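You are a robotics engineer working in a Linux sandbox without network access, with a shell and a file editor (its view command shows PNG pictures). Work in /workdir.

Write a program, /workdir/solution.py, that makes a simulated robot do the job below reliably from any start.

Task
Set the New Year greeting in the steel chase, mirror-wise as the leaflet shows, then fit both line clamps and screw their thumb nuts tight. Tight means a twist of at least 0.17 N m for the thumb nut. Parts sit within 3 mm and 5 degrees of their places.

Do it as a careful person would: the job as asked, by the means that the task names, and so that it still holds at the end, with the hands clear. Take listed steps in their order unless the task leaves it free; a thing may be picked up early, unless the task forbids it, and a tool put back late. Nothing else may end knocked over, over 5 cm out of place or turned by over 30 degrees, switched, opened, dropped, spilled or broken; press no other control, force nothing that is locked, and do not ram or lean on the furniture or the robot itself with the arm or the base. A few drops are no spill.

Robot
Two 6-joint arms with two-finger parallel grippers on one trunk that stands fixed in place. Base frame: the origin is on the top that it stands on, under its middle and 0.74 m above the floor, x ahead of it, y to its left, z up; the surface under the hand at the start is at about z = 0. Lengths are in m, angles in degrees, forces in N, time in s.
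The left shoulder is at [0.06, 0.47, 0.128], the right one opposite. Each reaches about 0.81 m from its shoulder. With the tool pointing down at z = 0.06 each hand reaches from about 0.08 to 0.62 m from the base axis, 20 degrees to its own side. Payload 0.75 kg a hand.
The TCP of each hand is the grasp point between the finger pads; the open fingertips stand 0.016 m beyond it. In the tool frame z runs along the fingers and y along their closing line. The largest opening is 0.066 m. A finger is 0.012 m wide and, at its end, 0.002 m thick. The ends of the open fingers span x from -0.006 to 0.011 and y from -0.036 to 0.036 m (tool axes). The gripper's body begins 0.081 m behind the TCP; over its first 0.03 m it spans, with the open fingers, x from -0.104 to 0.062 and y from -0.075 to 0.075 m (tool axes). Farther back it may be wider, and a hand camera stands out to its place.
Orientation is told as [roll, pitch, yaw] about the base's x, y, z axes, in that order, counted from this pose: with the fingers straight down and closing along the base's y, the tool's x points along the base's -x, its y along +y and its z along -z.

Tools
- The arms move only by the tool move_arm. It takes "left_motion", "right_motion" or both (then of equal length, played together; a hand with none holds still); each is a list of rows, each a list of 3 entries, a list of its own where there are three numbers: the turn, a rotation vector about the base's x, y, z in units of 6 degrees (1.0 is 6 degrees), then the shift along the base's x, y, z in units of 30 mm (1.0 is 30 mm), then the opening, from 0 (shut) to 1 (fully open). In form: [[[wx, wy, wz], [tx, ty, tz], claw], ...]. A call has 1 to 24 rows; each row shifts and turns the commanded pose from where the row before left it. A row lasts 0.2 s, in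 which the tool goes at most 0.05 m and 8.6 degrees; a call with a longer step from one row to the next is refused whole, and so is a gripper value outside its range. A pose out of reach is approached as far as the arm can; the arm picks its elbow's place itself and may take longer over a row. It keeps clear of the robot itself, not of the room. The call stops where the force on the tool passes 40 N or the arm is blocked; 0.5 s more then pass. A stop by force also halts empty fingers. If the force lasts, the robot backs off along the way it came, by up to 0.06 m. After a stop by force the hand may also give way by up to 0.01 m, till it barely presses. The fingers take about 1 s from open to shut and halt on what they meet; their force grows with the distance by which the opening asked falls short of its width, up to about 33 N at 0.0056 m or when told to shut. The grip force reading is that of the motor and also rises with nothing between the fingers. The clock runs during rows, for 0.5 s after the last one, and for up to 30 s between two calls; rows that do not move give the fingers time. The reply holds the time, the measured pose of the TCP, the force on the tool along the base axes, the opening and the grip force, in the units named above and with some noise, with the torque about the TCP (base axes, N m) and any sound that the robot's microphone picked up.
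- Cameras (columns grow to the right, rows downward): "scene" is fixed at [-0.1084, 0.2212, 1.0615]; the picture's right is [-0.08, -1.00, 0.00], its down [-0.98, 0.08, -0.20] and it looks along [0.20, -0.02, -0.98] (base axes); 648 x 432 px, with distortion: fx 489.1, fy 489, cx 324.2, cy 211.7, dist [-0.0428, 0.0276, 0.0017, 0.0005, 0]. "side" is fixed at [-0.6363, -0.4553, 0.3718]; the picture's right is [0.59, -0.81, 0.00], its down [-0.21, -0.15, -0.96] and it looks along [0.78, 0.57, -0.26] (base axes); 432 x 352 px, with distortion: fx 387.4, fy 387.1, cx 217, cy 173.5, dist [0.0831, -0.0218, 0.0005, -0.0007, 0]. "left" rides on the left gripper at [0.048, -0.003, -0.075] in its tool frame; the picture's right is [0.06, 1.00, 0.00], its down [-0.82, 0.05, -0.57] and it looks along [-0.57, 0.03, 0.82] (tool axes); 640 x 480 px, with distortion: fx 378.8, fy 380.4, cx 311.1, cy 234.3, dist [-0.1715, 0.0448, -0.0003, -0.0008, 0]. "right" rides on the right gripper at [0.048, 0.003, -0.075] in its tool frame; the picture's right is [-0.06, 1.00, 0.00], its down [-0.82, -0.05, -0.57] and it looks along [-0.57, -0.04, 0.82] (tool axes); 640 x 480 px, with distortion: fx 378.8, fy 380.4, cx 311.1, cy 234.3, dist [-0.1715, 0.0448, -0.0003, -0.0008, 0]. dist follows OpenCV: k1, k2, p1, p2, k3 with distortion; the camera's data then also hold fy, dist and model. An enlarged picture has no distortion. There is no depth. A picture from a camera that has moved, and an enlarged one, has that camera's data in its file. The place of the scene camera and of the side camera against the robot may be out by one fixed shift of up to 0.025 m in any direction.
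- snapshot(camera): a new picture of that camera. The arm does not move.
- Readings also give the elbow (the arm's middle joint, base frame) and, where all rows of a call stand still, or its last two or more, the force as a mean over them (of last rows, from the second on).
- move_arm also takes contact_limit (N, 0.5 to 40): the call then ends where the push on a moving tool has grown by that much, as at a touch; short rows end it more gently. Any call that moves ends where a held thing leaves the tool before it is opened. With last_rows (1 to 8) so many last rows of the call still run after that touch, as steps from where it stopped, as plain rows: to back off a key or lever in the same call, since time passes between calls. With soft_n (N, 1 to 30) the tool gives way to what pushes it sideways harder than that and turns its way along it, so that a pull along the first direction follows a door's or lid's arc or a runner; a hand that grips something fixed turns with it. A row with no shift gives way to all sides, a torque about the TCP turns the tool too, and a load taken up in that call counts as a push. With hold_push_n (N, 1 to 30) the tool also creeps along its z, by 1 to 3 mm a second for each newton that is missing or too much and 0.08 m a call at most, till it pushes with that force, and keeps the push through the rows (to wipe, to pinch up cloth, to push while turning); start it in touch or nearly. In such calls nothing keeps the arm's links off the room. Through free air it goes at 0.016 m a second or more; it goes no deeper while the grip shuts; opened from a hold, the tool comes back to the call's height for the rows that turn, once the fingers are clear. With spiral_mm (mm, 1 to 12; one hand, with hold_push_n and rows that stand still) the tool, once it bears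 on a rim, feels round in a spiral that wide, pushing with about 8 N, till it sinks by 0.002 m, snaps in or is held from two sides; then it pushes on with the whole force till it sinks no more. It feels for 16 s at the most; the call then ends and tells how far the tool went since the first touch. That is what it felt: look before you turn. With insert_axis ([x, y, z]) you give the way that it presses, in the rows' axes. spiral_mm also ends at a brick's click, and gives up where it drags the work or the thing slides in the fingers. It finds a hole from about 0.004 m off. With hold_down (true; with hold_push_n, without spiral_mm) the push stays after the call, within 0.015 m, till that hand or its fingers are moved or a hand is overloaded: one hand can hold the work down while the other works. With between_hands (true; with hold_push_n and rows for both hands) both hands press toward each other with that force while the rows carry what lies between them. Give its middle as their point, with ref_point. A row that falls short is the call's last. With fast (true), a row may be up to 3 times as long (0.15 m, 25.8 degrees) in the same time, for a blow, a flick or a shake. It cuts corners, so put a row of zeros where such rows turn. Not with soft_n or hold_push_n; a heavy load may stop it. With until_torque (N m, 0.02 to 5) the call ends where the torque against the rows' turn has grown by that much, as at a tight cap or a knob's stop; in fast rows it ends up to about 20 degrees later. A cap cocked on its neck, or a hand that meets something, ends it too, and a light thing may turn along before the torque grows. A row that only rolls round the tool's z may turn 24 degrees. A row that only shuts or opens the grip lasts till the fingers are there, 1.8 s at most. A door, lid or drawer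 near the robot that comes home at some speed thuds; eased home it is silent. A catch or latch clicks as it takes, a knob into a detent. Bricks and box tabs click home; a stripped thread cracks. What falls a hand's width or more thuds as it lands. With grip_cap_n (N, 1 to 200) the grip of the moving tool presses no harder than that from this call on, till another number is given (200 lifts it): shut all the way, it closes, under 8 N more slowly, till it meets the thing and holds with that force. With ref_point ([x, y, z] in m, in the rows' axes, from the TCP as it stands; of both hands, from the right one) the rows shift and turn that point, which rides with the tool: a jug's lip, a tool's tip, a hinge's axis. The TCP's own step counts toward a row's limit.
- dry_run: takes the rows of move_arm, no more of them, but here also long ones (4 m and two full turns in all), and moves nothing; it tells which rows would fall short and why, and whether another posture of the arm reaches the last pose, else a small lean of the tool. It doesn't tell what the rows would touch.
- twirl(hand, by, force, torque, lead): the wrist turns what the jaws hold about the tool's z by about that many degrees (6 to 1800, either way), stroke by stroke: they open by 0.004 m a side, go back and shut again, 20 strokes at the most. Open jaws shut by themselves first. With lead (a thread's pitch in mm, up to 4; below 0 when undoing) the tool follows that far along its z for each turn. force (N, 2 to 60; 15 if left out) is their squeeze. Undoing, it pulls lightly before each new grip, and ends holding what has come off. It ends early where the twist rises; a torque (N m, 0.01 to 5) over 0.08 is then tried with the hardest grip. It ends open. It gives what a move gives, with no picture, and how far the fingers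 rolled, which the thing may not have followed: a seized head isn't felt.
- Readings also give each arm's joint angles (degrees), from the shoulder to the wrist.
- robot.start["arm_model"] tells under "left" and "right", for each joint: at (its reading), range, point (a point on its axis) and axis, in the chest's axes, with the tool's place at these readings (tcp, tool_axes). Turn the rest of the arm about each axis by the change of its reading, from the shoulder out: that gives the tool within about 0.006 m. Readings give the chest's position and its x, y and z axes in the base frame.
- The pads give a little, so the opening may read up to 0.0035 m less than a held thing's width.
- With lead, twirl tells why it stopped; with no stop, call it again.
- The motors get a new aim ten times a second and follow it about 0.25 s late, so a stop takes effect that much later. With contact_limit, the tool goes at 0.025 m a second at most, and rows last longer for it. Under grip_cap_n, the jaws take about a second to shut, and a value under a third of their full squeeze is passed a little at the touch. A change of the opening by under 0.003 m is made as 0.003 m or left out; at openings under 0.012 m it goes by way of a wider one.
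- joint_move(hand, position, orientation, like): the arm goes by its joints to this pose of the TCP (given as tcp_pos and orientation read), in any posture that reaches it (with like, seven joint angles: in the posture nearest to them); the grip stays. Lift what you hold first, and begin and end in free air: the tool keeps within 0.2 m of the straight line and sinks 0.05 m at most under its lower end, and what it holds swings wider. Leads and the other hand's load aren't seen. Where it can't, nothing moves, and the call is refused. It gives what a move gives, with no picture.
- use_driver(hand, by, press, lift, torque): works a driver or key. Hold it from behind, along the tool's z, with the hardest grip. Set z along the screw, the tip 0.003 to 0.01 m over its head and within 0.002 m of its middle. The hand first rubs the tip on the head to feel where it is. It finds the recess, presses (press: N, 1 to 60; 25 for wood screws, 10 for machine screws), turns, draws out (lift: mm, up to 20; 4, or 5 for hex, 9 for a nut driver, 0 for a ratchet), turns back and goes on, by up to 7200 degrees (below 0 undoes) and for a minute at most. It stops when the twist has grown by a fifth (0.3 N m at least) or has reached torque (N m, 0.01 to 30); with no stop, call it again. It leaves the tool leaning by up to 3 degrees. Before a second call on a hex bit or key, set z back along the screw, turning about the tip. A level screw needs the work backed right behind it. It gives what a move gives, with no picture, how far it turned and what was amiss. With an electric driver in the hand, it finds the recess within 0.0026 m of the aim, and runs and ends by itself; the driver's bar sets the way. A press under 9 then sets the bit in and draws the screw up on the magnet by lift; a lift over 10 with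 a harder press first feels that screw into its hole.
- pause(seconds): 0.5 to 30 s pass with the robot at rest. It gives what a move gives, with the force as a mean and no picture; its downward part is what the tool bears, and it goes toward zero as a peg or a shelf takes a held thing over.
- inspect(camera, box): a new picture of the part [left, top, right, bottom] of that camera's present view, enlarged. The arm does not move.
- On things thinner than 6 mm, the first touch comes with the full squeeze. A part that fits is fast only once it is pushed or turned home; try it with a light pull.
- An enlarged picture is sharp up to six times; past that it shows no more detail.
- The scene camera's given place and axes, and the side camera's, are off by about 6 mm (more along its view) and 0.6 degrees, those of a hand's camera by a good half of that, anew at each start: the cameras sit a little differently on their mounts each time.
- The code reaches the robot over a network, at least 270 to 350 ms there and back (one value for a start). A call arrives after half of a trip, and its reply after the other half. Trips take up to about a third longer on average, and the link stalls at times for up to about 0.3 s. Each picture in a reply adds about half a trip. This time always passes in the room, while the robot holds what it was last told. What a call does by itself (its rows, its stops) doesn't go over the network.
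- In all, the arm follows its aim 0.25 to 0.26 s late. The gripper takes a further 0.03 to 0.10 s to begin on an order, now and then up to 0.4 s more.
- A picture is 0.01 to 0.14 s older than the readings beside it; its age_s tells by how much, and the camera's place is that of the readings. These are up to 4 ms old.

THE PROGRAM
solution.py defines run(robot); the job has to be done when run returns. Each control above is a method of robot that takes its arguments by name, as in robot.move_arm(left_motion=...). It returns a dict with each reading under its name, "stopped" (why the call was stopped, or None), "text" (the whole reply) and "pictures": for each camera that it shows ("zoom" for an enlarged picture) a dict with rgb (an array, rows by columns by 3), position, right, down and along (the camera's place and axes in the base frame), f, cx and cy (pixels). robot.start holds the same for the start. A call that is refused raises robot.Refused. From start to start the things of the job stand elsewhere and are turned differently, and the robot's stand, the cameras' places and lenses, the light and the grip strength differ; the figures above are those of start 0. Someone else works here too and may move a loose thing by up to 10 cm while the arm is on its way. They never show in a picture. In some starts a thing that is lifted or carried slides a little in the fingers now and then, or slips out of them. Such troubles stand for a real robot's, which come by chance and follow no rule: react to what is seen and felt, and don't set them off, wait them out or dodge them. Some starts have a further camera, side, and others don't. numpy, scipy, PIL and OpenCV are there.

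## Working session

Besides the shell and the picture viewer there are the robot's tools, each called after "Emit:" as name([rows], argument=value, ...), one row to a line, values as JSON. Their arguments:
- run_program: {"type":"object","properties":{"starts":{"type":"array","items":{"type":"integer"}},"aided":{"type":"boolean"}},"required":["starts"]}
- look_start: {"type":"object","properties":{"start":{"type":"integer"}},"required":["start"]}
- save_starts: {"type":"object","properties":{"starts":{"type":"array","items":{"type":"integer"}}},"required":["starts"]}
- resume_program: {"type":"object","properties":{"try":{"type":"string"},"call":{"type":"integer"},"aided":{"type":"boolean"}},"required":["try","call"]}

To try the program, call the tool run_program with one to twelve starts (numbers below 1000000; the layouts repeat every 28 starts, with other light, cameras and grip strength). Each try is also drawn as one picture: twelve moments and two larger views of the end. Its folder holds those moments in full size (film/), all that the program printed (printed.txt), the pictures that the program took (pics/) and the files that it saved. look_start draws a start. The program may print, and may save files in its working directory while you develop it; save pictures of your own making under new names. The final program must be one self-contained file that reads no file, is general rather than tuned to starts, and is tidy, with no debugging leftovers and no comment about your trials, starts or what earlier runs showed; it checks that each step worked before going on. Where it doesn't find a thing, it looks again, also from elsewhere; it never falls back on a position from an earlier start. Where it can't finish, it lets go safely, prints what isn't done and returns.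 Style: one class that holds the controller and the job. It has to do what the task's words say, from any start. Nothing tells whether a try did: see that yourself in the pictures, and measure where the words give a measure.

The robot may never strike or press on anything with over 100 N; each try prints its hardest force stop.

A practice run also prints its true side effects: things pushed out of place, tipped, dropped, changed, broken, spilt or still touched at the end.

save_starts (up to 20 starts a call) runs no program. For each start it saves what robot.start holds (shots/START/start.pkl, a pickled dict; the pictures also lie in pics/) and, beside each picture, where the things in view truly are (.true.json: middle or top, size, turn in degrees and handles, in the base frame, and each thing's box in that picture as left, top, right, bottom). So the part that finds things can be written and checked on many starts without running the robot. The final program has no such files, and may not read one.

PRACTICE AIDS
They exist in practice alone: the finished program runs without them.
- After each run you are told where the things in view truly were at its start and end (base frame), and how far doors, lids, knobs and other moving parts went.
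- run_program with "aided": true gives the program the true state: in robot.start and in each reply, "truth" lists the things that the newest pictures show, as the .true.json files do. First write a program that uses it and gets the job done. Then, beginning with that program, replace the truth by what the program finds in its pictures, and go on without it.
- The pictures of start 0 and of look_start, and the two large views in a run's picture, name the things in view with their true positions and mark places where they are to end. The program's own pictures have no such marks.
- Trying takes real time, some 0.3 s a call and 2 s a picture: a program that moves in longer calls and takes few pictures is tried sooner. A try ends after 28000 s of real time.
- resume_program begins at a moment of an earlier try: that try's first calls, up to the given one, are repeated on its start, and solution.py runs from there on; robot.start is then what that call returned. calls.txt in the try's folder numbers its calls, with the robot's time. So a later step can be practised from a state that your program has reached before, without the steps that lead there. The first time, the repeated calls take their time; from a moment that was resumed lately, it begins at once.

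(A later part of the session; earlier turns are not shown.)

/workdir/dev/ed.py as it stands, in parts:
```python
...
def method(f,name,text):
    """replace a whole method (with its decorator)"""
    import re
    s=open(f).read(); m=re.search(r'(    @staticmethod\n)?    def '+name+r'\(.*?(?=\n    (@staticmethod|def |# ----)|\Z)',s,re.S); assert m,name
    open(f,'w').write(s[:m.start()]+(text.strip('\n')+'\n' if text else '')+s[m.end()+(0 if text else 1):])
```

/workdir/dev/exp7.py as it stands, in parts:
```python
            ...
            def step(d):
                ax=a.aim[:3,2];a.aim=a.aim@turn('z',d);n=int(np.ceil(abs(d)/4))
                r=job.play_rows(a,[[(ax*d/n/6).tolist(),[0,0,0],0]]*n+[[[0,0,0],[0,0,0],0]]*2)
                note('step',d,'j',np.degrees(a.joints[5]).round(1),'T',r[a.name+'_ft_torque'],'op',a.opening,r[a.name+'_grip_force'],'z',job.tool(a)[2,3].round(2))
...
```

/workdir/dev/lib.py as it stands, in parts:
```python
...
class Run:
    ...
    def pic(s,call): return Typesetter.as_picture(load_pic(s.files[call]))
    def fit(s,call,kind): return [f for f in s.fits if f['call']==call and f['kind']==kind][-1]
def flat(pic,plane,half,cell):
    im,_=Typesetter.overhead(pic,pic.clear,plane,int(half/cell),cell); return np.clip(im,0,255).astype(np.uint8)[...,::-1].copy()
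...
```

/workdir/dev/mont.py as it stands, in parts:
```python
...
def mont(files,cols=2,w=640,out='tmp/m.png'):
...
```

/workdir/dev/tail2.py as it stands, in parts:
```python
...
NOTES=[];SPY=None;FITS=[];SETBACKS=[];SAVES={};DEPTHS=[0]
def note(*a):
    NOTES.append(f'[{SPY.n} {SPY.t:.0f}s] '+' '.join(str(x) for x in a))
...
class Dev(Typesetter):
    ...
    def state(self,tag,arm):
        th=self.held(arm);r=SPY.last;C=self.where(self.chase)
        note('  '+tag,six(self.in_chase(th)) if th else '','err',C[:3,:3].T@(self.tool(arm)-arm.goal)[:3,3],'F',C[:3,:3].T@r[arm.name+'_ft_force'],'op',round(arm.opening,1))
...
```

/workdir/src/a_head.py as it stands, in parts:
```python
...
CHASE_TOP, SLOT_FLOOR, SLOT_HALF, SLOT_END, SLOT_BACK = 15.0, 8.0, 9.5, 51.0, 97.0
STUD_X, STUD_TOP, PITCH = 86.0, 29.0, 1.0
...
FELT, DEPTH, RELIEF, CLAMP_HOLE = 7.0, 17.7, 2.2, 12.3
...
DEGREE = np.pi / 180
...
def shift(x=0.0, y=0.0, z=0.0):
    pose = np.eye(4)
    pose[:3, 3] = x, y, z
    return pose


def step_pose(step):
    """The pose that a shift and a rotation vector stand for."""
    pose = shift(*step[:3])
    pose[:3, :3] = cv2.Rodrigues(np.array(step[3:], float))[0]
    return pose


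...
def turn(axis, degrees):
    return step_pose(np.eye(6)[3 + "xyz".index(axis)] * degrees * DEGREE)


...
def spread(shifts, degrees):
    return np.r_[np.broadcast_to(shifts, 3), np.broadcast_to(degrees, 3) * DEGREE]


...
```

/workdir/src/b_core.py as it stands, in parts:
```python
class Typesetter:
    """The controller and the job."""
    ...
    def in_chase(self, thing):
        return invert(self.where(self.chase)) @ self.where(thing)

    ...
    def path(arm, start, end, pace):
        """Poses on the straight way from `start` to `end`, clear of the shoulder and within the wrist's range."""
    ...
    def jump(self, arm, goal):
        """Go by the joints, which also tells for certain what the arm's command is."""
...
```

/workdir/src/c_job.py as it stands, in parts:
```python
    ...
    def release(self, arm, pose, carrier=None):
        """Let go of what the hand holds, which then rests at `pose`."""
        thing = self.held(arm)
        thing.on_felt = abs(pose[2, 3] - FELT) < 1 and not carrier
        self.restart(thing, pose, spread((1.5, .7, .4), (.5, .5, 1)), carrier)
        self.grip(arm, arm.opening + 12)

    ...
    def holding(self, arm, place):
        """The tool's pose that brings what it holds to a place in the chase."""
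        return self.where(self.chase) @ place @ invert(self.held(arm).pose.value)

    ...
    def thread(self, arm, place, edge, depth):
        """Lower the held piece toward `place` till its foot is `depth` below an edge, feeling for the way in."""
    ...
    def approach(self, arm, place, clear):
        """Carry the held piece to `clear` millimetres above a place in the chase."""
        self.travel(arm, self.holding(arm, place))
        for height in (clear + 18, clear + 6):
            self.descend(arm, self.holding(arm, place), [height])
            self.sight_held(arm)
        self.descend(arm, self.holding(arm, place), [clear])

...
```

```bash
cd /workdir && cat dev/tail2.py dev/build.sh dev/ed.py dev/exp11.py dev/lib.py dev/show.py dev/trace.py dev/n.sh
```

```text
# ======================= dev only
import pickle, json, time, traceback, glob, os
np.set_printoptions(precision=1, suppress=True, linewidth=200)
RESUME=None
LIMIT=10
NOTES=[];SPY=None;FITS=[];SETBACKS=[];SAVES={};DEPTHS=[0]
def note(*a):
    NOTES.append(f'[{SPY.n} {SPY.t:.0f}s] '+' '.join(str(x) for x in a))
def six(T):
    v=pose_step(T); v[3:]/=DEGREE; return v
class Spy:
    def __init__(s, robot):
        s.r=robot; s.start=robot.start; s.Refused=robot.Refused; s.log={}; s.t=0; s.n=RESUME[1] if RESUME else 0; s.last=s.start; s.truth=s.start.get('truth'); s.pics=[]; s.truths={}
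    def __getattr__(s, name):
        def call(**kw):
            s.n+=1
            try: r=getattr(s.r,name)(**kw)
            except s.Refused as e:
                s.log[s.n]=(name,kw,e.args); note('REFUSED',name,e); raise
            s.t=r.get('time_s',s.t)
            if 'left_opening' in r: s.last=r
            if name=='snapshot': s.pics.append(s.n); s.truth=r.get('truth'); s.truths[s.n]=s.truth
            s.log[s.n]=(name,kw,{k:v for k,v in r.items() if k not in('pictures','truth','text')})
            if r.get('stopped'): note('STOP',r['stopped'][:90])
            odd=[l[:200] for l in r.get('text','').split('\n') if not l.startswith(('left_','right_','chest','time_s','taken','stopped','every row')) and 'joints allow' not in l and l]
            if odd: note('TEXT',[o[:110] for o in odd])
            return r
        return call
NAMES={'blank':'space','h':'H','a':'A','p':'P','y':'Y','star':'star','two':'2','nought':'0','seven':'7','line':'clamp','steel':'chase'}
def truth_list(T):
    out=[]
    for t in T or []:
        w=t['name'].split();k=NAMES.get(w[0]) or NAMES.get(w[1],t['name'])
        out.append((k,shift(*np.array(t['centre'])*1e3)@turn('z',t['yaw']),t.get('tilt',0)))
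    return out
class Dev(Typesetter):
    class Setback(Exception):
        def __init__(s,*a):
            super().__init__(*a); note('SETBACK',*a); SETBACKS.append(f'{SPY.n}:{str(a[0])[:50]}')
    def fit(self, picture, mask, shape, seen, expected, covariance, spans):
        f=super().fit(picture, mask, shape, seen, expected, covariance, spans)
        kind=[k for k,v in self.shapes.items() if v is shape]
        self.lastfit=f;self.lastlike=1
        if spans[0]!=4: FITS.append(dict(call=getattr(picture,'call',0),kind=kind[0] if kind else 'fingers',start=seen,expected=expected,cov=covariance,seen=f.seen,share=f.share,shown=f.shown,surprise=f.surprise,spans=spans,op=picture.arm.opening if picture.arm else 0,mask=cv2.imencode('.png',(mask*255).astype(np.uint8))[1]))
        return f
    def likeness(self,*a):
        self.lastlike=super().likeness(*a); return self.lastlike
    def look(self, arm):
        p=super().look(arm); p.call=SPY.n; FITS.append(dict(call=p.call,kind='camera',arm=arm.name,tool=self.tool(arm),seat=arm.seat.value,op=arm.opening,chase=self.where(self.chase))); return p
    def track(self, picture, thing, *a, **k):
        g=super().track(picture, thing, *a, **k); f=self.lastfit
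        note('   track',thing.kind,'held' if thing.carrier is picture.arm else '','OK' if g else 'FAIL',f'sh {f.share:.2f} vis {f.shown:.2f} like {self.lastlike:.2f} surp {f.surprise:.1f}',f.step/spread(1,1))
        return g
    def track_fingers(self,p):
        g=super().track_fingers(p); note('   fingers',g,p.arm.seat.value[:3,3]); return g
    def spot(self,p,c,r):
        f=super().spot(p,c,r); note('   spot',np.array(c[:2]),r,' '.join(f'{x.kind}:{x.merit:.2f}@{x.pose[0,3]:.0f},{x.pose[1,3]:.0f},{x.pose[2,3]:.0f}/{bearing(x.pose[:3,0]):.0f}' for x in f)); return f
    def best(self,options):
        o=super().best(options)
        if o: note(' plan',o.arm.name,o.thing.kind,f'cost {o.cost:.1f} head {bearing(-o.grasp[:3,0]):.0f} tilt {np.degrees(np.arcsin(o.grasp[2,0])):.0f}',o.goal[:2,3])
        return o
    def state(self,tag,arm):
        th=self.held(arm);r=SPY.last;C=self.where(self.chase)
        note('  '+tag,six(self.in_chase(th)) if th else '','err',C[:3,:3].T@(self.tool(arm)-arm.goal)[:3,3],'F',C[:3,:3].T@r[arm.name+'_ft_force'],'op',round(arm.opening,1))
    def pick(self,arm,thing,grasp):
        super().pick(arm,thing,grasp); note('  picked',(thing.pose.value-invert(grasp))[:3,3],'op',round(arm.opening,1),'N',SPY.last[arm.name+'_grip_force'])
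    def arrive(self,arm,goal,*a):
        n=SPY.n
        try: super().arrive(arm,goal,*a)
        finally: note('  arrive',(invert(goal)@self.tool(arm))[:3,3],'calls',SPY.n-n)
    def approach(self,arm,*a):
        super().approach(arm,*a); self.state('above',arm)
    def thread(self,arm,*a):
        n=SPY.n
        try: super().thread(arm,*a)
        finally: self.state(f'sunk/{SPY.n-n}',arm)
    def release(self,arm,*a):
        self.state('release',arm); super().release(arm,*a)
    def check(self,arm,step):
        try: super().check(arm,step)
        finally:
            if step.thing: note('  PLACED',step.kind,six(invert(step.place)@self.in_chase(step.thing)),'chase',six(self.where(self.chase))[[0,1,5]])
    def roll(self,arm,deg):
        r=super().roll(arm,deg); note('  roll',r,'j',np.degrees(arm.joints[5]).round(),'T',round(-np.dot(SPY.last[arm.name+'_ft_torque'],arm.reading[:3,2]),2),'op',round(arm.opening,1)); return r
    def take_nut(self,arm,step,*a):
        super().take_nut(arm,step,*a); note('  NUT',self.in_chase(step.thing)[:3,3].round(1),'chase',six(self.where(self.chase))[[0,1,5]])
    def wring(self,arm,*a):
        n=SPY.n;r=super().wring(arm,*a)
        note('  WRING',round(r,2),' '.join(f"{-np.dot(SPY.log[k][2][arm.name+'_ft_torque'],arm.reading[:3,2]):.2f}/{SPY.log[k][2][arm.name+'_opening']*1e3:.1f}" for k in range(n+1,SPY.n+1))); return r
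    def save(self):
        SAVES[SPY.n]=pickle.dumps({k:v for k,v in vars(self).items() if k not in('robot','shapes','lastfit','prepare')})
    def carry_out(self,step):
        if len(SETBACKS)>LIMIT: raise RuntimeError('too many setbacks')
        self.save(); note('STEP',self.done,step.kind); super().carry_out(step)
    def screw_nut(self,step):
        self.save(); super().screw_nut(step)
def run(robot):
    global SPY
    SPY=Spy(robot); job=None; t0=time.process_time()
    try:
        if RESUME:
            job=Dev.__new__(Dev); vars(job).update(pickle.loads(pickle.load(open(f'/workdir/runs/{RESUME[0]}/log.pkl','rb'))['saves'][RESUME[1]]))
            job.robot=SPY; job.shapes={k:shape_of(k) for k in SIZES}; job.prepare=lambda:None
            for a in job.arms:
                if not hasattr(a,'mount'):
                    a.lag=np.zeros(6)
                    a.mount=invert(a.reading)@job.as_picture(SPY.snapshot(camera=a.name)['pictures'][a.name]).place
        else: job=Dev(SPY)
        job.run()
    except Exception:
        note(traceback.format_exc()); print(traceback.format_exc()[-300:])
    SPY.snapshot(camera='scene')
    T=truth_list(SPY.truth);C=[p for k,p,_ in T if k=='chase']
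    if C and job:
        C=C[0].copy();C[2,3]=0;worst=[]
        for s in job.steps[:-2]:
            E=[(np.linalg.norm((d:=invert(s.place@shift(z=SIZES[s.kind][2]/2))@invert(C)@p)[:3,3]),abs(wrap(bearing(d[:3,0]))),t) for k,p,t in T if k==s.kind]
            e=min(E) if E else (99,0,0); worst.append(e)
        note('TRUTH',' '.join(f'{s.kind}:{e[0]:.1f}/{e[1]:.0f}/{e[2]}' for s,e in zip(job.steps,worst)))
        print('worst',np.max(worst,0))
    open('notes.txt','w').write('\n'.join(NOTES)+'\n'); pickle.dump(dict(log=SPY.log,fits=FITS,pics=SPY.pics,saves=SAVES,truths=SPY.truths),open('log.pkl','wb'))
    print('cpu',round(time.process_time()-t0),'setbacks',SETBACKS[:12])
#!/bin/bash
# build.sh [RUN CALL] : dev build (EXP=file appends an experiment);  build.sh final : clean build
cd /workdir
if [ "$1" = final ]; then cat src/a_head.py src/b_core.py src/c_job.py src/d_run.py > solution.py
else cat src/a_head.py src/b_core.py src/c_job.py dev/tail2.py $EXP > solution.py
  [ -n "$1" ] && sed -i "s/^RESUME=None/RESUME=('$1',$2)/" solution.py; fi
python -m py_compile solution.py
A,B,C,T='/workdir/src/a_head.py','/workdir/src/b_core.py','/workdir/src/c_job.py','/workdir/dev/tail2.py'
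def sub(f,a,b):
    s=open(f).read(); assert s.count(a)==1,(f,a,s.count(a)); open(f,'w').write(s.replace(a,b))
def method(f,name,text):
    """replace a whole method (with its decorator)"""
    import re
    s=open(f).read(); m=re.search(r'(    @staticmethod\n)?    def '+name+r'\(.*?(?=\n    (@staticmethod|def |# ----)|\Z)',s,re.S); assert m,name
    open(f,'w').write(s[:m.start()]+(text.strip('\n')+'\n' if text else '')+s[m.end()+(0 if text else 1):])
# spiral harness
def trial(self,arm,step):
    thing=step.thing;rng=np.random.default_rng(2);clamp=step.kind=='clamp'
    place=step.place if clamp else shift(-step.line.way*5)@step.place
    top=STUD_TOP if clamp else CHASE_TOP
    for k in range(8):
        a=rng.uniform(0,7);d=rng.uniform(1.3,2.5)
        off=shift(d*np.cos(a),d*np.sin(a)) if clamp else shift(0,d*np.sign(np.sin(a)))
        P=off@place;note('TRIAL',off[:2,3])
        self.approach(arm,P,top-SLOT_FLOOR+4)
        self.move(arm,self.holding(arm,shift(z=top-SLOT_FLOOR-5)@P),pace=3);self.state('down',arm)
        if self.in_chase(thing)[2,3]>top-2.5:
            self.move(arm,self.holding(arm,shift(z=top-SLOT_FLOOR-1)@P),pace=3)
            t=SPY.t;a0=arm.aim
            reply=self.robot.move_arm(**{arm.name+'_motion':[self.row(arm,np.zeros(6))]*2},hold_push_n=[8,4][k%2],spiral_mm=3,insert_axis=[0,0,-1])
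            self.take_readings(reply);self.state(f'spiral {SPY.t-t:.0f}s',arm)
            arm.goal=self.tool(arm);arm.aim=self.command_for(arm,arm.goal)
        self.move(arm,shift(z=35)@arm.goal);self.state('up',arm)
        self.jump(arm,shift(z=10)@arm.goal)
    raise RuntimeError('end')
Dev.fit_clamp=Dev.set_type=trial
import sys,pickle,json,glob,os,numpy as np,cv2
exec(open('/workdir/src/a_head.py').read()+open('/workdir/src/b_core.py').read()+open('/workdir/src/c_job.py').read())
np.set_printoptions(precision=2,suppress=True,linewidth=220)
sys.path.insert(0,'/workdir/dev')
from mont import mont
def load_pic(f):
    d=json.load(open(f[:-4]+'.json')); d['rgb']=cv2.imread(f)[...,::-1].copy(); return d
class Run:
    def __init__(s,name):
        s.d='/workdir/runs/'+name; s.L=pickle.load(open(s.d+'/log.pkl','rb')); s.log=s.L['log']; s.fits=s.L['fits']
        if 'pics' in s.L:
            mine=sorted(glob.glob(s.d+'/pics/*.png'),key=lambda f:int(os.path.basename(f).split('_')[0]));s.files=dict(zip(s.L['pics'],mine[len(mine)-len(s.L['pics']):]));return
        mine=sorted(glob.glob(s.d+'/pics/*.png'),key=lambda f:int(os.path.basename(f).split('_')[0]))
        files=(s.L.get('files') or []);n=sum(l[0]=='snapshot' for l in s.log)-len(files);files=files+mine[len(mine)-n:]
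        s.files=dict(zip([i+1 for i,l in enumerate(s.log) if l[0] in('snapshot','inspect')],files))
    def pic(s,call): return Typesetter.as_picture(load_pic(s.files[call]))
    def fit(s,call,kind): return [f for f in s.fits if f['call']==call and f['kind']==kind][-1]
def flat(pic,plane,half,cell):
    im,_=Typesetter.overhead(pic,pic.clear,plane,int(half/cell),cell); return np.clip(im,0,255).astype(np.uint8)[...,::-1].copy()
def six(T):
    v=pose_step(T); v[3:]/=DEGREE; return v
# show.py RUN cols width call[:kind] ... : pictures with fitted outlines, optionally cropped round the kind
import sys;sys.path.insert(0,'/workdir/dev')
from lib import *
R=Run(sys.argv[1]);ims=[]
for a in sys.argv[4:]:
    c,_,k=a.partition(':');c=int(c);p=R.pic(c);im=cv2.imread(R.files[c]);S=1;o=np.zeros(2)
    fs=[f for f in R.fits if f['call']==c and f['kind'] not in('camera','fingers')]
    if k:
        f=[f for f in fs if f['kind']==k.rstrip('-')][-1];px=project(p,apply(f['seen'],[(0,0,SIZES[f['kind']][2])]))[0]
        o=np.clip(px-(107,80),0,(640-214,480-160)).astype(int);S=3
        im=cv2.resize(im[o[1]:o[1]+160,o[0]:o[0]+214],None,fx=3,fy=3,interpolation=cv2.INTER_CUBIC)
    if not k.endswith('-'):
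      for f in fs:
        for x in (project(p,apply(f['seen'],shape_of(f['kind']).points))-o+.5)*S-.5:
            if abs(x).max()<3000: cv2.circle(im,tuple(np.round(x).astype(int)),1,(0,0,255) if f['kind']!='chase' else (0,255,255),-1)
    cv2.putText(im,a,(5,20),0,.7,(255,0,255),2);ims.append(im)
mont(ims,int(sys.argv[2]),int(sys.argv[3]))
# trace.py RUN from to : readings (chase axes, from the first), joint moves and lags
import sys;sys.path.insert(0,'/workdir/dev')
from lagfit import *
run,a,b=sys.argv[1],int(sys.argv[2]),int(sys.argv[3])
R=Run(run);f=f'tmp/lag_{run}.pkl'
if not os.path.exists(f): pickle.dump(series(run),open(f,'wb'))
S=pickle.load(open(f,'rb'));C=[x for x in R.fits if x['kind']=='camera' and x['call']<=b][-1]['chase'][:3,:3]
np.set_printoptions(precision=1,suppress=True,linewidth=220,floatmode='fixed',sign=' ')
p0=None
for n in range(a,b+1):
    name,kw,r=R.log[n]
    if name not in('move_arm','joint_move'): continue
    arm=kw.get('hand') or ('left' if 'left_motion' in kw else 'right');X=S[int(arm=='right')];x=X[X[:,0]==n]
    p=C.T@np.array(r[arm+'_tcp_pos'])*1e3;p0=p*(1,1,0) if p0 is None else p0
    f2=lambda v:' '.join(f'{q:5.2f}' for q in v)
    print(n,arm[0],len(kw.get(arm+'_motion',[])),p-p0,'F',C.T@np.array(r[arm+'_ft_force']),*(('lag',f2(x[0,4:10]),'| mv',f2(x[0,10:16]),'r',int(x[0,2])) if len(x) else ()))
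#!/bin/bash
# n.sh RUN from to [width]
awk -F'[][ ]' -v a=$2 -v b=$3 '$2>=a && $2<=b' /workdir/runs/$1/notes.txt | cut -c1-${4:-170}
```

```bash
cd /workdir && ls runs | tail -20; ls shots | head -50; for s in 48 31 53 38 37; do echo == $s; grep -n "STEP\|SETBACK" runs/024_start$s/notes.txt | tail -14 | cut -c1-150; done
```

```text
017_start10
017_start20
017_start25
017_start26
018_start1
018_start4
019_start0
019_start1
019_start4
019_start6
020_start1
021_start1
022_start1
023_start1
024_start31
024_start37
024_start38
024_start48
024_start53
024_start54
0
1
10
11
12
13
14
15
16
17
18
19
2
20
21
22
23
24
25
26
27
3
4
5
6
7
8
9
== 48
281:[405 526s] SETBACK no grip takes the clamp straight to its place
282:[405 526s] STEP 13 clamp
283:[405 526s] SETBACK no grip takes the clamp straight to its place
284:[405 526s] STEP 13 clamp
285:[405 526s] SETBACK no grip takes the clamp straight to its place
286:[405 526s] STEP 13 clamp
287:[405 526s] SETBACK no grip takes the clamp straight to its place
288:[405 526s] STEP 13 clamp
289:[405 526s] SETBACK no grip takes the clamp straight to its place
290:[405 526s] STEP 13 clamp
291:[405 526s] SETBACK no grip takes the clamp straight to its place
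292:[405 526s] STEP 13 clamp
293:[405 526s] SETBACK no grip takes the clamp straight to its place
294:[405 526s] SETBACK no grip takes the clamp straight to its place
== 31
277:[416 550s] SETBACK no grip takes the clamp straight to its place
278:[416 550s] STEP 13 clamp
279:[416 550s] SETBACK no grip takes the clamp straight to its place
280:[416 550s] STEP 13 clamp
281:[416 550s] SETBACK no grip takes the clamp straight to its place
282:[416 550s] STEP 13 clamp
283:[416 550s] SETBACK no grip takes the clamp straight to its place
284:[416 550s] STEP 13 clamp
285:[416 550s] SETBACK no grip takes the clamp straight to its place
286:[416 550s] STEP 13 clamp
287:[416 550s] SETBACK no grip takes the clamp straight to its place
288:[416 550s] STEP 13 clamp
289:[416 550s] SETBACK no grip takes the clamp straight to its place
290:[416 550s] SETBACK no grip takes the clamp straight to its place
== 53
287:[430 574s] SETBACK no grip takes the clamp straight to its place
288:[430 574s] STEP 13 clamp
289:[430 574s] SETBACK no grip takes the clamp straight to its place
290:[430 574s] STEP 13 clamp
291:[430 574s] SETBACK no grip takes the clamp straight to its place
292:[430 574s] STEP 13 clamp
293:[430 574s] SETBACK no grip takes the clamp straight to its place
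294:[430 574s] STEP 13 clamp
295:[430 574s] SETBACK no grip takes the clamp straight to its place
296:[430 574s] STEP 13 clamp
297:[430 574s] SETBACK no grip takes the clamp straight to its place
298:[430 574s] STEP 13 clamp
299:[430 574s] SETBACK no grip takes the clamp straight to its place
300:[430 574s] SETBACK no grip takes the clamp straight to its place
== 38
109:[347 566s] SETBACK a part of the table is out of sight
118:[379 615s] SETBACK a part of the table is out of sight
119:[379 615s] SETBACK a part of the table is out of sight
120:[379 615s] SETBACK a part of the table is out of sight
121:[379 615s] SETBACK a part of the table is out of sight
164:[517 840s] SETBACK a part of the table is out of sight
174:[547 894s] SETBACK a part of the table is out of sight
175:[547 894s] SETBACK a part of the table is out of sight
176:[547 894s] SETBACK a part of the table is out of sight
177:[547 894s] SETBACK a part of the table is out of sight
178:[547 894s] SETBACK a part of the table is out of sight
179:[547 894s] SETBACK a part of the table is out of sight
184:[572 940s] SETBACK not to be found: space
195:    if len(SETBACKS)>LIMIT: raise RuntimeError('too many setbacks')
== 37
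18:[72 108s] STEP 0 space
36:[94 138s] STEP 1 H
54:[117 168s] STEP 2 A
72:[140 197s] STEP 3 P
91:[165 233s] STEP 4 P
111:[192 270s] STEP 5 Y
120:[204 287s] SETBACK the Y slipped out
121:[204 287s] STEP 5 Y
163:[387 599s] SETBACK a part of the table is out of sight
173:[427 671s] SETBACK not to be found: Y
174:[427 671s] STEP 5 Y
226:[651 1056s] SETBACK not to be found: Y
227:[651 1056s] SETBACK not to be found: Y
```

```bash
cd /workdir && grep -n "STEP 1[23]" runs/024_start48/notes.txt | head -3; dev/n.sh 024_start48 374 406 | head -32; grep -n "STEP 1[23]" runs/024_start31/notes.txt | head -3;  dev/n.sh 024_start31 385 417 | head -32; python - <<'E'
import json,glob
t=json.load(open(glob.glob('/workdir/shots/0/**/*scene*.true.json',recursive=True)[0]))
for x in (t if isinstance(t,list) else t.get('things',t)): print(x)
E
```

```text
237:[350 448s] STEP 12 star
255:[373 475s] STEP 13 clamp
276:[405 526s] STEP 13 clamp
[377 482s]  plan left clamp cost 0.8 head 180 tilt 0 [314.6 275.8]
[380 487s]    spot [314.8 278.3] 16 clamp:0.94@317,277,7/-94
[380 487s]    track clamp  OK sh 1.00 vis 1.00 like 1.00 surp 0.8 [-0.1 -0.  -0.5 -0.  -0.2 -0. ]
[382 489s]    track clamp  OK sh 1.00 vis 1.00 like 1.00 surp 1.2 [-0.2  0.3 -0.3 -0.1 -0.2  0. ]
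[383 491s]   arrive [-0.3  0.1 -0.8] calls 1
[384 491s]    track clamp  OK sh 1.00 vis 1.00 like 1.00 surp 0.7 [-0.1  0.  -0.4 -0.  -0.1  0. ]
[385 493s]   picked [ 0.8  0.  -0.2] op 17.4 N 21.6
[389 501s]    track clamp held OK sh 0.79 vis 0.66 like 1.00 surp 0.6 [ 0.  -0.   0.5 -0.1 -0.6  0.1]
[389 501s]    track chase  OK sh 0.95 vis 0.40 like 1.00 surp 0.9 [ 0.1  0.1  0.5 -0.   0.1  0. ]
[391 503s]    track clamp held OK sh 0.81 vis 0.66 like 1.00 surp 0.3 [ 0.1 -0.   0.3 -0.1 -0.1 -0. ]
[391 503s]    track chase  OK sh 0.92 vis 0.37 like 1.00 surp 0.4 [-0.2 -0.2  0.1 -0.  -0.   0. ]
[392 505s]   above [ -73.2   21.7   33.1    4.5    0.3 -179.8] err [ 0.6  0.7 -0.5] F [-0.6  0.   3.2] op 17.4
[394 511s] STOP stopped in row 2 (left hand): it sank and bears again, or is held from two sides; the comm
[394 511s] TEXT ['the left tool went since the first touch: [-0.0011, 0.0008, -0.0171]']
[394 511s]   sunk/2 [ -73.5   20.6   10.7    5.2    0.2 -179.8] err [0. 0. 0.] F [-1.7 -1.6  3.6] op 17.4
[401 522s]   release [ -73.2   21.1   15.1    1.2    0.4 -179.9] err [0.2 0.  6.1] F [-12.   -5.5   4.5] op 17.6
[404 524s]    track chase  OK sh 0.97 vis 0.43 like 1.00 surp 0.5 [-0.2 -0.   0.3 -0.   0.  -0. ]
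[404 524s]    track clamp  OK sh 0.90 vis 0.83 like 0.99 surp 3.9 [-0.3  0.3  6.7 -0.1 -0.   0.5]
[404 524s] SETBACK the clamp does not sit in its place
[404 524s]   PLACED clamp [-3.1  0.1  0.3 -0.  -0.   0.5] chase [268.4  55.6 -88. ]
[405 526s] STEP 13 clamp
[405 526s] SETBACK no grip takes the clamp straight to its place
[405 526s] STEP 13 clamp
[405 526s] SETBACK no grip takes the clamp straight to its place
[405 526s] STEP 13 clamp
[405 526s] SETBACK no grip takes the clamp straight to its place
[405 526s] STEP 13 clamp
[405 526s] SETBACK no grip takes the clamp straight to its place
[405 526s] STEP 13 clamp
[405 526s] SETBACK no grip takes the clamp straight to its place
[405 526s] STEP 13 clamp
[405 526s] SETBACK no grip takes the clamp straight to its place
235:[363 478s] STEP 12 star
253:[385 504s] STEP 13 clamp
272:[416 550s] STEP 13 clamp
[385 504s]    track chase  OK sh 0.98 vis 0.51 like 1.00 surp 0.5 [-0.  -0.1 -0.2  0.   0.   0.1]
[385 504s]    track star  OK sh 0.91 vis 1.00 like 0.93 surp 0.5 [-0.6  0.2 -0.1 -0.1 -0.1 -0.1]
[385 504s]   PLACED star [-0.3  0.2  0.  -0.1 -0.1 -0.1] chase [147.3  37.2 -85.5]
[385 504s] STEP 13 clamp
[389 510s]  plan left clamp cost 1.0 head 180 tilt 0 [266.6 252.6]
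[392 515s]    spot [266.6 255.1] 16 clamp:0.98@269,255,7/-90
[392 515s]    track clamp  OK sh 1.00 vis 1.00 like 1.00 surp 1.0 [ 0.1  0.   0.   0.  -0.3  0. ]
[394 518s]    track clamp  OK sh 1.00 vis 1.00 like 1.00 surp 1.2 [ 0.1 -0.   0.6  0.  -0.3  0. ]
[395 519s]   arrive [ 0.5 -0.6 -1. ] calls 1
[396 519s]    track clamp  OK sh 0.99 vis 1.00 like 1.00 surp 1.0 [ 0.2  0.1  0.5 -0.  -0.1  0.1]
[397 521s]   picked [-0.6  0.   0.5] op 17.4 N 32.9
[401 529s]    track clamp held OK sh 0.75 vis 0.66 like 1.00 surp 1.1 [ 0.5 -0.1  1.  -0.  -0.6  0.4]
[401 529s]    track chase  OK sh 0.98 vis 0.38 like 1.00 surp 0.7 [ 0.7  0.1  0.  -0.   0.   0. ]
[403 531s]    track clamp held OK sh 0.79 vis 0.66 like 1.00 surp 0.6 [ 0.5 -0.   0.8 -0.1 -0.1  0. ]
[403 531s]    track chase  OK sh 0.92 vis 0.35 like 1.00 surp 0.6 [-0.3 -0.2  0.2 -0.   0.   0. ]
[404 532s]   above [ -73.7   21.6   33.     4.7    0.1 -179.7] err [ 0.   0.6 -0.7] F [ 1.7 -0.1  5.1] op 17.4
[405 534s]   sunk/1 [-73.5  21.5  23.2  -4.9  -0.2 179.7] err [ 0.1  0.5 -0.3] F [ 2.4 -0.5  3.5] op 17.4
[412 545s]   release [ -72.9   21.4   14.8    1.1   -0.  -179.6] err [0.5 0.4 5.8] F [-15.7  -2.1   7.5] op 17.4
[415 548s]    track chase  OK sh 0.97 vis 0.41 like 1.00 surp 0.4 [ 0.1 -0.   0.1 -0.   0.   0. ]
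[415 548s]    track clamp  OK sh 0.91 vis 0.85 like 0.99 surp 4.2 [ 0.2 -0.5  7.5  0.  -0.2 -0.3]
[415 548s] SETBACK the clamp does not sit in its place
[415 548s]   PLACED clamp [-3.  -0.5  0.4  0.1 -0.1 -0.3] chase [147.1  36.9 -85.6]
[416 550s] STEP 13 clamp
[416 550s] SETBACK no grip takes the clamp straight to its place
[416 550s] STEP 13 clamp
[416 550s] SETBACK no grip takes the clamp straight to its place
[416 550s] STEP 13 clamp
[416 550s] SETBACK no grip takes the clamp straight to its place
[416 550s] STEP 13 clamp
[416 550s] SETBACK no grip takes the clamp straight to its place
[416 550s] STEP 13 clamp
[416 550s] SETBACK no grip takes the clamp straight to its place
{'name': 'steel type chase', 'centre': [0.193, 0.018, 0.015], 'size': [0.21, 0.092, 0.029], 'yaw': -102.0, 'tilt': 0, 'foot_top_z': [0.0, 0.029], 'box': [357, 141, 455, 194]}
{'name': 'blank spacer', 'centre': [0.129, -0.194, 0.017], 'size': [0.01, 0.018, 0.019], 'yaw': -100.0, 'tilt': 0, 'foot_top_z': [0.007, 0.026], 'box': [503, 181, 510, 192]}
{'name': 'letter h type', 'centre': [0.18, 0.332, 0.019], 'size': [0.017, 0.018, 0.023], 'yaw': -84.0, 'tilt': 0, 'foot_top_z': [0.007, 0.03], 'box': [260, 177, 270, 189]}
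{'name': 'letter a type', 'centre': [0.086, 0.27, 0.019], 'size': [0.018, 0.018, 0.023], 'yaw': -84.0, 'tilt': 0, 'foot_top_z': [0.007, 0.03], 'box': [291, 217, 301, 228]}
{'name': 'letter p type', 'centre': [0.08, -0.186, 0.019], 'size': [0.014, 0.018, 0.023], 'yaw': -100.0, 'tilt': 0, 'foot_top_z': [0.007, 0.03], 'box': [501, 204, 512, 214]}
{'name': 'letter p type', 'centre': [0.031, 0.317, 0.019], 'size': [0.014, 0.018, 0.023], 'yaw': -84.0, 'tilt': 0, 'foot_top_z': [0.007, 0.03], 'box': [272, 245, 280, 256]}
{'name': 'letter y type', 'centre': [0.141, 0.223, 0.019], 'size': [0.016, 0.018, 0.023], 'yaw': -84.0, 'tilt': 0, 'foot_top_z': [0.007, 0.03], 'box': [312, 191, 320, 202]}
{'name': 'blank spacer', 'centre': [0.042, 0.213, 0.017], 'size': [0.01, 0.018, 0.019], 'yaw': -84.0, 'tilt': 0, 'foot_top_z': [0.007, 0.026], 'box': [321, 237, 328, 246]}
{'name': 'line clamp', 'centre': [0.188, 0.258, 0.013], 'size': [0.046, 0.018, 0.012], 'yaw': -84.0, 'tilt': 0, 'foot_top_z': [0.007, 0.019], 'box': [288, 171, 310, 184]}
{'name': 'star type', 'centre': [0.071, -0.237, 0.019], 'size': [0.023, 0.018, 0.023], 'yaw': -100.0, 'tilt': 0, 'foot_top_z': [0.007, 0.03], 'box': [523, 206, 537, 217]}
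{'name': 'figure two type', 'centre': [0.12, -0.246, 0.019], 'size': [0.014, 0.018, 0.023], 'yaw': -100.0, 'tilt': 0, 'foot_top_z': [0.007, 0.03], 'box': [526, 184, 535, 195]}
{'name': 'figure nought type', 'centre': [0.013, -0.28, 0.019], 'size': [0.014, 0.018, 0.023], 'yaw': -100.0, 'tilt': 0, 'foot_top_z': [0.007, 0.03], 'box': [549, 231, 560, 241]}
{'name': 'figure two type', 'centre': [0.036, 0.265, 0.019], 'size': [0.014, 0.018, 0.023], 'yaw': -84.0, 'tilt': 0, 'foot_top_z': [0.007, 0.03], 'box': [296, 241, 304, 251]}
{'name': 'figure seven type', 'centre': [0.031, -0.177, 0.019], 'size': [0.013, 0.018, 0.023], 'yaw': -100.0, 'tilt': 0, 'foot_top_z': [0.007, 0.03], 'box': [501, 227, 511, 237]}
{'name': 'star type', 'centre': [0.081, 0.322, 0.019], 'size': [0.023, 0.018, 0.023], 'yaw': -84.0, 'tilt': 0, 'foot_top_z': [0.007, 0.03], 'box': [265, 222, 279, 233]}
{'name': 'line clamp', 'centre': [0.174, -0.23, 0.013], 'size': [0.046, 0.018, 0.012], 'yaw': -100.0, 'tilt': 0, 'foot_top_z': [0.007, 0.019], 'box': [508, 161, 530, 172]}
```

```bash
cd /workdir && cp -r src tmp/src_v3 && python - <<'E'
exec(open('dev/ed.py').read())
method(C,'fit_clamp','''
    def fit_clamp(self, arm, step):
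        """Thread a clamp over its stud and lower it into the slot, which is tighter than the hole.

        Leaning toward an outer corner and drawn that way against the stud, its foot is over the slot's middle.
        """
        def leaning(side, pull, height):
            return (step.place @ shift(CLAMP_HOLE + pull, side * pull, height - SLOT_FLOOR)
                    @ turn("y", 2.8) @ turn("x", -2.8 * side) @ shift(-CLAMP_HOLE))

        self.approach(arm, leaning(0, 0, SLOT_FLOOR), STUD_TOP - SLOT_FLOOR + 4)
        self.thread(arm, leaning(0, 0, SLOT_FLOOR), STUD_TOP, 3)
        for side, pull in ((1, 2), (-1, 2), (1, 1), (-1, 1)):
            if self.in_chase(step.thing)[2, 3] > CHASE_TOP - 2.5:
                self.move(arm, *[self.holding(arm, leaning(side, pull, height))
                                 for height in (CHASE_TOP + 5, SLOT_FLOOR + 2)], pace=2)
        if self.in_chase(step.thing)[2, 3] > CHASE_TOP - 2.5:
            self.thread(arm, step.place, CHASE_TOP, 2.5)
        self.move(arm, self.holding(arm, shift(z=.5) @ step.place), pace=1)
        self.release(arm, step.place, self.chase)
''')
E
cat > dev/exp12.py <<'E'
# clamp harness: repeated fits with errors, never letting go
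_fit=Typesetter.fit_clamp
def trial(self,arm,step):
    rng=np.random.default_rng(3);place=step.place;out=[]
    rel=self.release;self.release=lambda *a:self.state('final',arm)
    mv=self.move
    def move(*a,**k):
        r=mv(*a,**k)
        if k.get('pace')==2: self.state('round',arm)
        return r
    self.move=move
    for k in range(10):
        e=np.r_[rng.normal(0,.4,2),0,rng.normal(0,1.0,2)*DEGREE,rng.normal(0,.7)*DEGREE]*(k>1)
        step.place=place@shift(CLAMP_HOLE)@step_pose(e)@shift(-CLAMP_HOLE);note('TRIAL',e/spread(1,1))
        n=len(NOTES)
        try: _fit(self,arm,step)
        except self.Setback: pass
        out.append((sum('round' in l for l in NOTES[n:]),round(self.in_chase(step.thing)[2,3],1)))
        self.move(arm,shift(z=35)@arm.goal,pace=5);self.jump(arm,shift(z=15)@arm.goal)
    print([(a,float(b)) for a,b in out])
    raise RuntimeError('end')
Dev.fit_clamp=trial
E
grep "STEP 13" runs/024_start31/notes.txt | head -1; EXP=dev/exp12.py dev/build.sh 024_start31 385
```

```text
[385 504s] STEP 13 clamp
```

Emit:
resume_program(try="024_start31", call=385, aided=true)

```text
start 31: the program ran to its end; ended at 732 s after 137 calls; force stops 0; side effects: wj clamp0 is still touched; picture: runs/025_start31/film.png
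truly, at the start (base frame, m): steel type chase middle [0.147, 0.036, 0.015], turned -85.0 degrees; blank spacer middle [0.101, -0.17, 0.017], turned -67.0 degrees; letter h type middle [0.268, 0.331, 0.019], turned -90.0 degrees; letter a type middle [0.168, 0.278, 0.019], turned -90.0 degrees; letter p type middle [0.054, -0.189, 0.019], turned -67.0 degrees; letter p type middle [0.118, 0.33, 0.019], turned -90.0 degrees; letter y type middle [0.219, 0.226, 0.019], turned -90.0 degrees; blank spacer middle [0.119, 0.226, 0.017], turned -90.0 degrees; line clamp middle [0.269, 0.256, 0.013], turned -90.0 degrees; star type middle [0.075, -0.237, 0.019], turned -67.0 degrees; figure two type middle [0.121, -0.218, 0.019], turned -67.0 degrees; figure nought type middle [0.049, -0.304, 0.019], turned -67.0 degrees; figure two type middle [0.118, 0.278, 0.019], turned -90.0 degrees; figure seven type middle [0.008, -0.208, 0.019], turned -67.0 degrees; star type middle [0.168, 0.33, 0.019], turned -90.0 degrees; line clamp middle [0.157, -0.176, 0.013], turned -67.0 degrees
truly, at the end (base frame, m): steel type chase middle [0.147, 0.036, 0.015], turned -85.0 degrees; blank spacer middle [0.164, 0.083, 0.018], turned -85.0 degrees; letter h type middle [0.171, 0.006, 0.02], turned -85.0 degrees; letter a type middle [0.17, 0.023, 0.02], turned -85.0 degrees; letter p type middle [0.168, 0.039, 0.02], turned -85.0 degrees; letter p type middle [0.167, 0.054, 0.02], turned -85.0 degrees; letter y type middle [0.165, 0.069, 0.02], turned -85.0 degrees; blank spacer middle [0.172, -0.008, 0.018], turned -85.0 degrees; line clamp middle [0.16, 0.115, 0.056], turned 95.0 degrees; star type middle [0.129, -0.003, 0.02], turned -85.0 degrees; figure two type middle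 [0.128, 0.015, 0.02], turned -85.0 degrees; figure nought type middle [0.127, 0.029, 0.02], turned -85.0 degrees; figure two type middle [0.126, 0.043, 0.02], turned -85.0 degrees; figure seven type middle [0.125, 0.056, 0.02], turned -85.0 degrees; star type middle [0.123, 0.074, 0.02], turned -85.0 degrees; line clamp middle [0.157, -0.176, 0.013], turned -67.0 degrees
[(1, 10.2), (2, 10.5), (1, 10.4), (1, 11.2), (1, 10.7), (1, 11.3), (4, 11.5), (1, 11.5), (2, 11.5), (4, 13.4)]
ne 1302, in carry_out
    {"clamp": self.fit_clamp, "nut": self.start_nut}.get(step.kind, self.set_type)(arm, step)
    ~~~~~~~~~~~~~~~~~~~~~~~~~~~~~~~~~~~~~~~~~~~~~~~~~~~~~~~~~~~~~~~~~~~~~~~~~~~~~~^^^^^^^^^^^
  File "solution.py", line 1503, in trial
    raise RuntimeError('end')
RuntimeError: end

worst [138.9  18.    2. ]
cpu 4 setbacks []
```

```bash
cd /workdir && grep -v track runs/025_start31/notes.txt | grep -v above | cut -c1-130 | sed -n 3,70p
```

```text
[392 515s]    spot [266.6 255.1] 16 clamp:0.98@269,255,7/-90
[395 519s]   arrive [ 0.7 -0.4 -1. ] calls 1
[397 521s]   picked [-0.8  0.   0.1] op 17.4 N 33.5
[397 521s] TRIAL [ 0. -0.  0.  0. -0. -0.]
[405 534s]   sunk/1 [ -73.6   21.8   23.4    4.2    0.1 -179.9] err [ 0.1  0.7 -0.1] F [ 2.5 -0.6  4.4] op 17.4
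[406 536s]   round [ -73.9   21.4   11.4    5.     4.8 -179.8] err [1.6 2.3 0.7] F [3.6 3.4 5.9] op 17.4
[407 538s]   final [-73.5  21.3  10.2  -0.8   0.2 179.8] err [-0.   0.3  1.6] F [-11.1  -3.5   4.5] op 17.4
[409 542s] TRIAL [-0. -0.  0. -0. -0.  0.]
[416 549s]   sunk/1 [-73.6  21.4  23.7  -4.3  -0.1 179.8] err [0.1 0.4 0.2] F [0.5 0.2 4.6] op 17.4
[417 551s]   round [ -74.3   20.9   12.7    4.7    4.6 -179.8] err [1.3 1.9 2.1] F [4.1 2.9 6.2] op 17.4
[418 554s]   round [-74.3  21.1  12.4  -4.9   4.6 179.6] err [ 1.3 -1.9  1.8] F [ 3.3 -1.   7.1] op 17.4
[419 556s]   final [-73.6  21.3  10.5   0.    0.2 179.8] err [0.1 0.3 2. ] F [-10.6  -0.9   3. ] op 17.4
[421 560s] TRIAL [ 0.1 -0.1  0.  -0.3 -0.7 -0.7]
[428 567s]   sunk/1 [-74.7  20.8  23.9  -3.2  -0.2 179.3] err [-0.9 -0.1  0.4] F [1.4 0.5 4.3] op 17.4
[429 569s]   round [-74.5  21.3  12.4  -4.   -5.2 179.4] err [1.2 2.2 1.9] F [2.4 2.7 5. ] op 17.4
[430 571s]   final [-74.6  21.5  10.4   0.5  -0.6 179.4] err [-0.9  0.5  2. ] F [-11.6  -3.    3.8] op 17.4
[432 575s] TRIAL [-0.2  0.2  0.  -0.2  1.  -0.1]
[439 582s]   sunk/1 [-73.7  21.2  23.1  -5.9  -0.3 179.9] err [-0.1  0.4 -0.4] F [ 2.1 -0.5  3.4] op 17.4
[440 584s]   round [ -74.1   21.3   12.     6.6    5.3 -179.7] err [1.3 2.4 1.2] F [ 1.4  3.2 10.2] op 17.4
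[441 586s]   final [ -73.6   21.3   11.2    2.     0.5 -179.9] err [-0.1  0.5  2.5] F [-11.8  -3.5   6.7] op 17.4
[443 590s] TRIAL [ 0.   0.6  0.   0.5 -0.5 -0.1]
[450 597s]   sunk/1 [ -73.9   20.6   22.9    3.5   -0.8 -179.9] err [-0.2  0.2 -0.5] F [1.8 0.1 4.3] op 17.4
[451 599s]   round [-74.3  20.8  11.8  -4.3  -3.8 179.8] err [1.2 2.3 1.3] F [2.4 2.6 7.5] op 17.4
[452 601s]   final [-73.7  20.8  10.7   0.3   0.7 179.9] err [-0.1  0.4  2.3] F [-12.7  -4.    7.1] op 17.4
[454 605s] TRIAL [ 0.2  0.8  0.  -0.3 -0.2  0.7]
[461 612s]   sunk/1 [ -74.1   20.6   23.4    4.1    0.6 -179.5] err [-0.2  0.2 -0.1] F [ 1.2 -0.1  3.9] op 17.4
[462 614s]   round [ -74.8   21.3   12.2    4.6    5.6 -179.3] err [0.9 2.8 1.6] F [2.  2.5 6.9] op 17.4
[463 616s]   final [ -73.9   20.9   11.3   -0.     0.7 -179.4] err [-0.1  0.5  2.9] F [-12.7  -2.7   5.5] op 17.4
[465 620s] TRIAL [-0.4 -0.1  0.   0.9  0.6  0.1]
[473 634s] STOP stopped in row 2 (left hand): it sank and bears again, or is held from two sides; the comm
[473 634s] TEXT ['the left tool went since the first touch: [-0.0006, 0.0023, -0.0052]']
[473 634s]   sunk/2 [ -73.6   20.9   23.7    5.5   -1.3 -179.7] err [0. 0. 0.] F [-1.6 -0.1  2.2] op 17.4
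[474 637s]   round [ -73.4   21.    17.7    6.4    3.1 -179.4] err [1.8 1.8 6.9] F [-1.7  1.5 10.8] op 17.4
[475 640s]   round [-73.3  20.9  15.7  -6.5   6.3 179.7] err [ 1.8 -2.2  4.9] F [-0.5 -2.8  6.1] op 17.4
[476 643s]   round [ -73.3   20.9   15.3    6.3    2.9 -179.8] err [0.9 0.8 4.5] F [0.1 0.4 5.1] op 17.4
[477 647s]   round [-73.   20.8  14.9  -6.2   6.2 179.7] err [ 1.2 -1.2  4.2] F [-1.6 -2.2  6.4] op 17.4
[478 648s]   sunk/1 [ -73.1   21.2   12.     2.4   -2.2 -179.9] err [-0.1  0.2  2.4] F [-11.   -2.2  -1.3] op 17.4
[479 649s]   final [ -73.1   21.2   11.5    2.1   -2.  -179.9] err [-0.   0.2  2.8] F [-12.6  -2.2   0.3] op 17.4
[481 652s] TRIAL [ 0.3 -1.1  0.   1.  -1.  -1.2]
[488 659s]   sunk/1 [-73.1  21.4  24.1  -3.1   1.9 179. ] err [ 0.9 -0.5  0.6] F [ 1.5 -1.1  4.1] op 17.4
[489 662s]   round [-74.1  21.3  12.5  -4.   -3.  179.4] err [1.6 1.3 1.9] F [2.2 1.  5. ] op 17.4
[490 664s]   final [-74.   21.4  11.5   1.    1.5 179.4] err [-0.1 -0.5  3.2] F [-12.3  -4.8   6.2] op 17.4
[492 667s] TRIAL [ 0.1  0.3  0.  -0.4 -1.1  0. ]
[499 674s]   sunk/1 [ -74.1   20.7   23.7    2.6    0.7 -179.5] err [-0.3 -0.   0.2] F [2.3 0.2 3.2] op 17.4
[500 677s]   round [ -74.1   21.4   12.6    3.1    5.7 -179.6] err [1.5 2.6 2.1] F [ 1.9  2.8 14.5] op 17.4
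[501 680s]   round [ -74.4   21.4   12.5    3.2   -4.  -179.8] err [ 1.3 -1.2  2. ] F [3.4 0.6 6.7] op 17.4
[502 682s]   final [ -73.5   21.6   11.5   -1.4    0.6 -179.7] err [0.2 0.9 3.3] F [-11.1  -0.8   4.3] op 17.4
[504 685s] TRIAL [-0.   0.6  0.   0.7  0.2  0.8]
[512 701s] STOP stopped in row 2 (left hand): it sank and bears again, or is held from two sides; the comm
[512 701s] TEXT ['the left tool went since the first touch: [0.0021, 0.0008, -0.013]']
[512 701s]   sunk/2 [ -73.    22.    16.4    5.8   -2.1 -179.3] err [0. 0. 0.] F [0.7 0.7 2.5] op 17.4
[513 703s]   round [ -73.4   21.3   17.5    5.7    3.7 -179. ] err [2.1 2.6 6.8] F [0.1 2.8 4.4] op 17.4
[514 707s]   round [ -72.7   21.4   17.     5.8   -5.8 -179.2] err [ 2.7 -1.2  6.3] F [ 0.7 -1.7  5.7] op 17.4
[515 710s]   round [ -73.    21.2   16.8    5.7    3.3 -179. ] err [1.5 1.5 6.1] F [2.5 1.9 4.4] op 17.4
[516 713s]   round [ -72.9   21.5   16.8    5.5   -5.2 -179.1] err [ 1.7 -0.2  6.2] F [-0.8 -0.1  5.1] op 17.4
[518 726s] STOP stopped in row 2 (left hand): it sank and bears again, or is held from two sides; the comm
[518 726s] TEXT ['the left tool went since the first touch: [-0.001, 0.0013, -0.0039]']
[518 726s]   sunk/2 [ -74.6   20.9   11.8    0.7   -0.3 -179.7] err [0. 0. 0.] F [-2.4  0.3  2.6] op 17.4
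[519 728s]   final [ -73.    21.5   13.4    1.    -0.9 -179.4] err [0.5 0.9 4.8] F [-12.7  -2.    1.9] op 17.4
[521 732s] Traceback (most recent call last):
  File "solution.py", line 1469, in run
    job.run()
    ~~~~~~~^^
  File "solution.py", line 1351, in run
    self.persist(self.carry_out, step)
    ~~~~~~~~~~~~^^^^^^^^^^^^^^^^^^^^^^
  File "solution.py", line 1325, in persist
    return action(*arguments)
```

```bash
cd /workdir && grep -n "PLACED clamp\|STEP 1[345]" runs/024_start54/notes.txt | cut -c1-100; python - <<'E'
import sys;sys.path.insert(0,'dev')
from lib import *
R=Run('024_start54')
import re
calls=[int(m) for m in re.findall(r'\[(\d+) \d+s\]   PLACED clamp',open(R.d+'/notes.txt').read())]
ims=[]
for c in calls:
    p=R.pic(c);f=R.fit(c,'chase')
    for sx,sy in((-1,1),(1,-1)):
        im=flat(p,f['seen']@shift(sx*78,sy*21,15),32,.1)
        ims.append(im)
mont(ims,4,400)
E
```

```text
254:[388 532s] STEP 13 clamp
271:[413 569s]   PLACED clamp [ 0.9  0.1 -0.   0.1 -0.6 -0. ] chase [364.1  64.6  95.3]
272:[413 569s] STEP 14 clamp
289:[441 610s]   PLACED clamp [ 0.6  0.2 -0.  -0.  -0.5  0. ] chase [364.2  64.4  95.3]
290:[441 610s] STEP 15 nut
```

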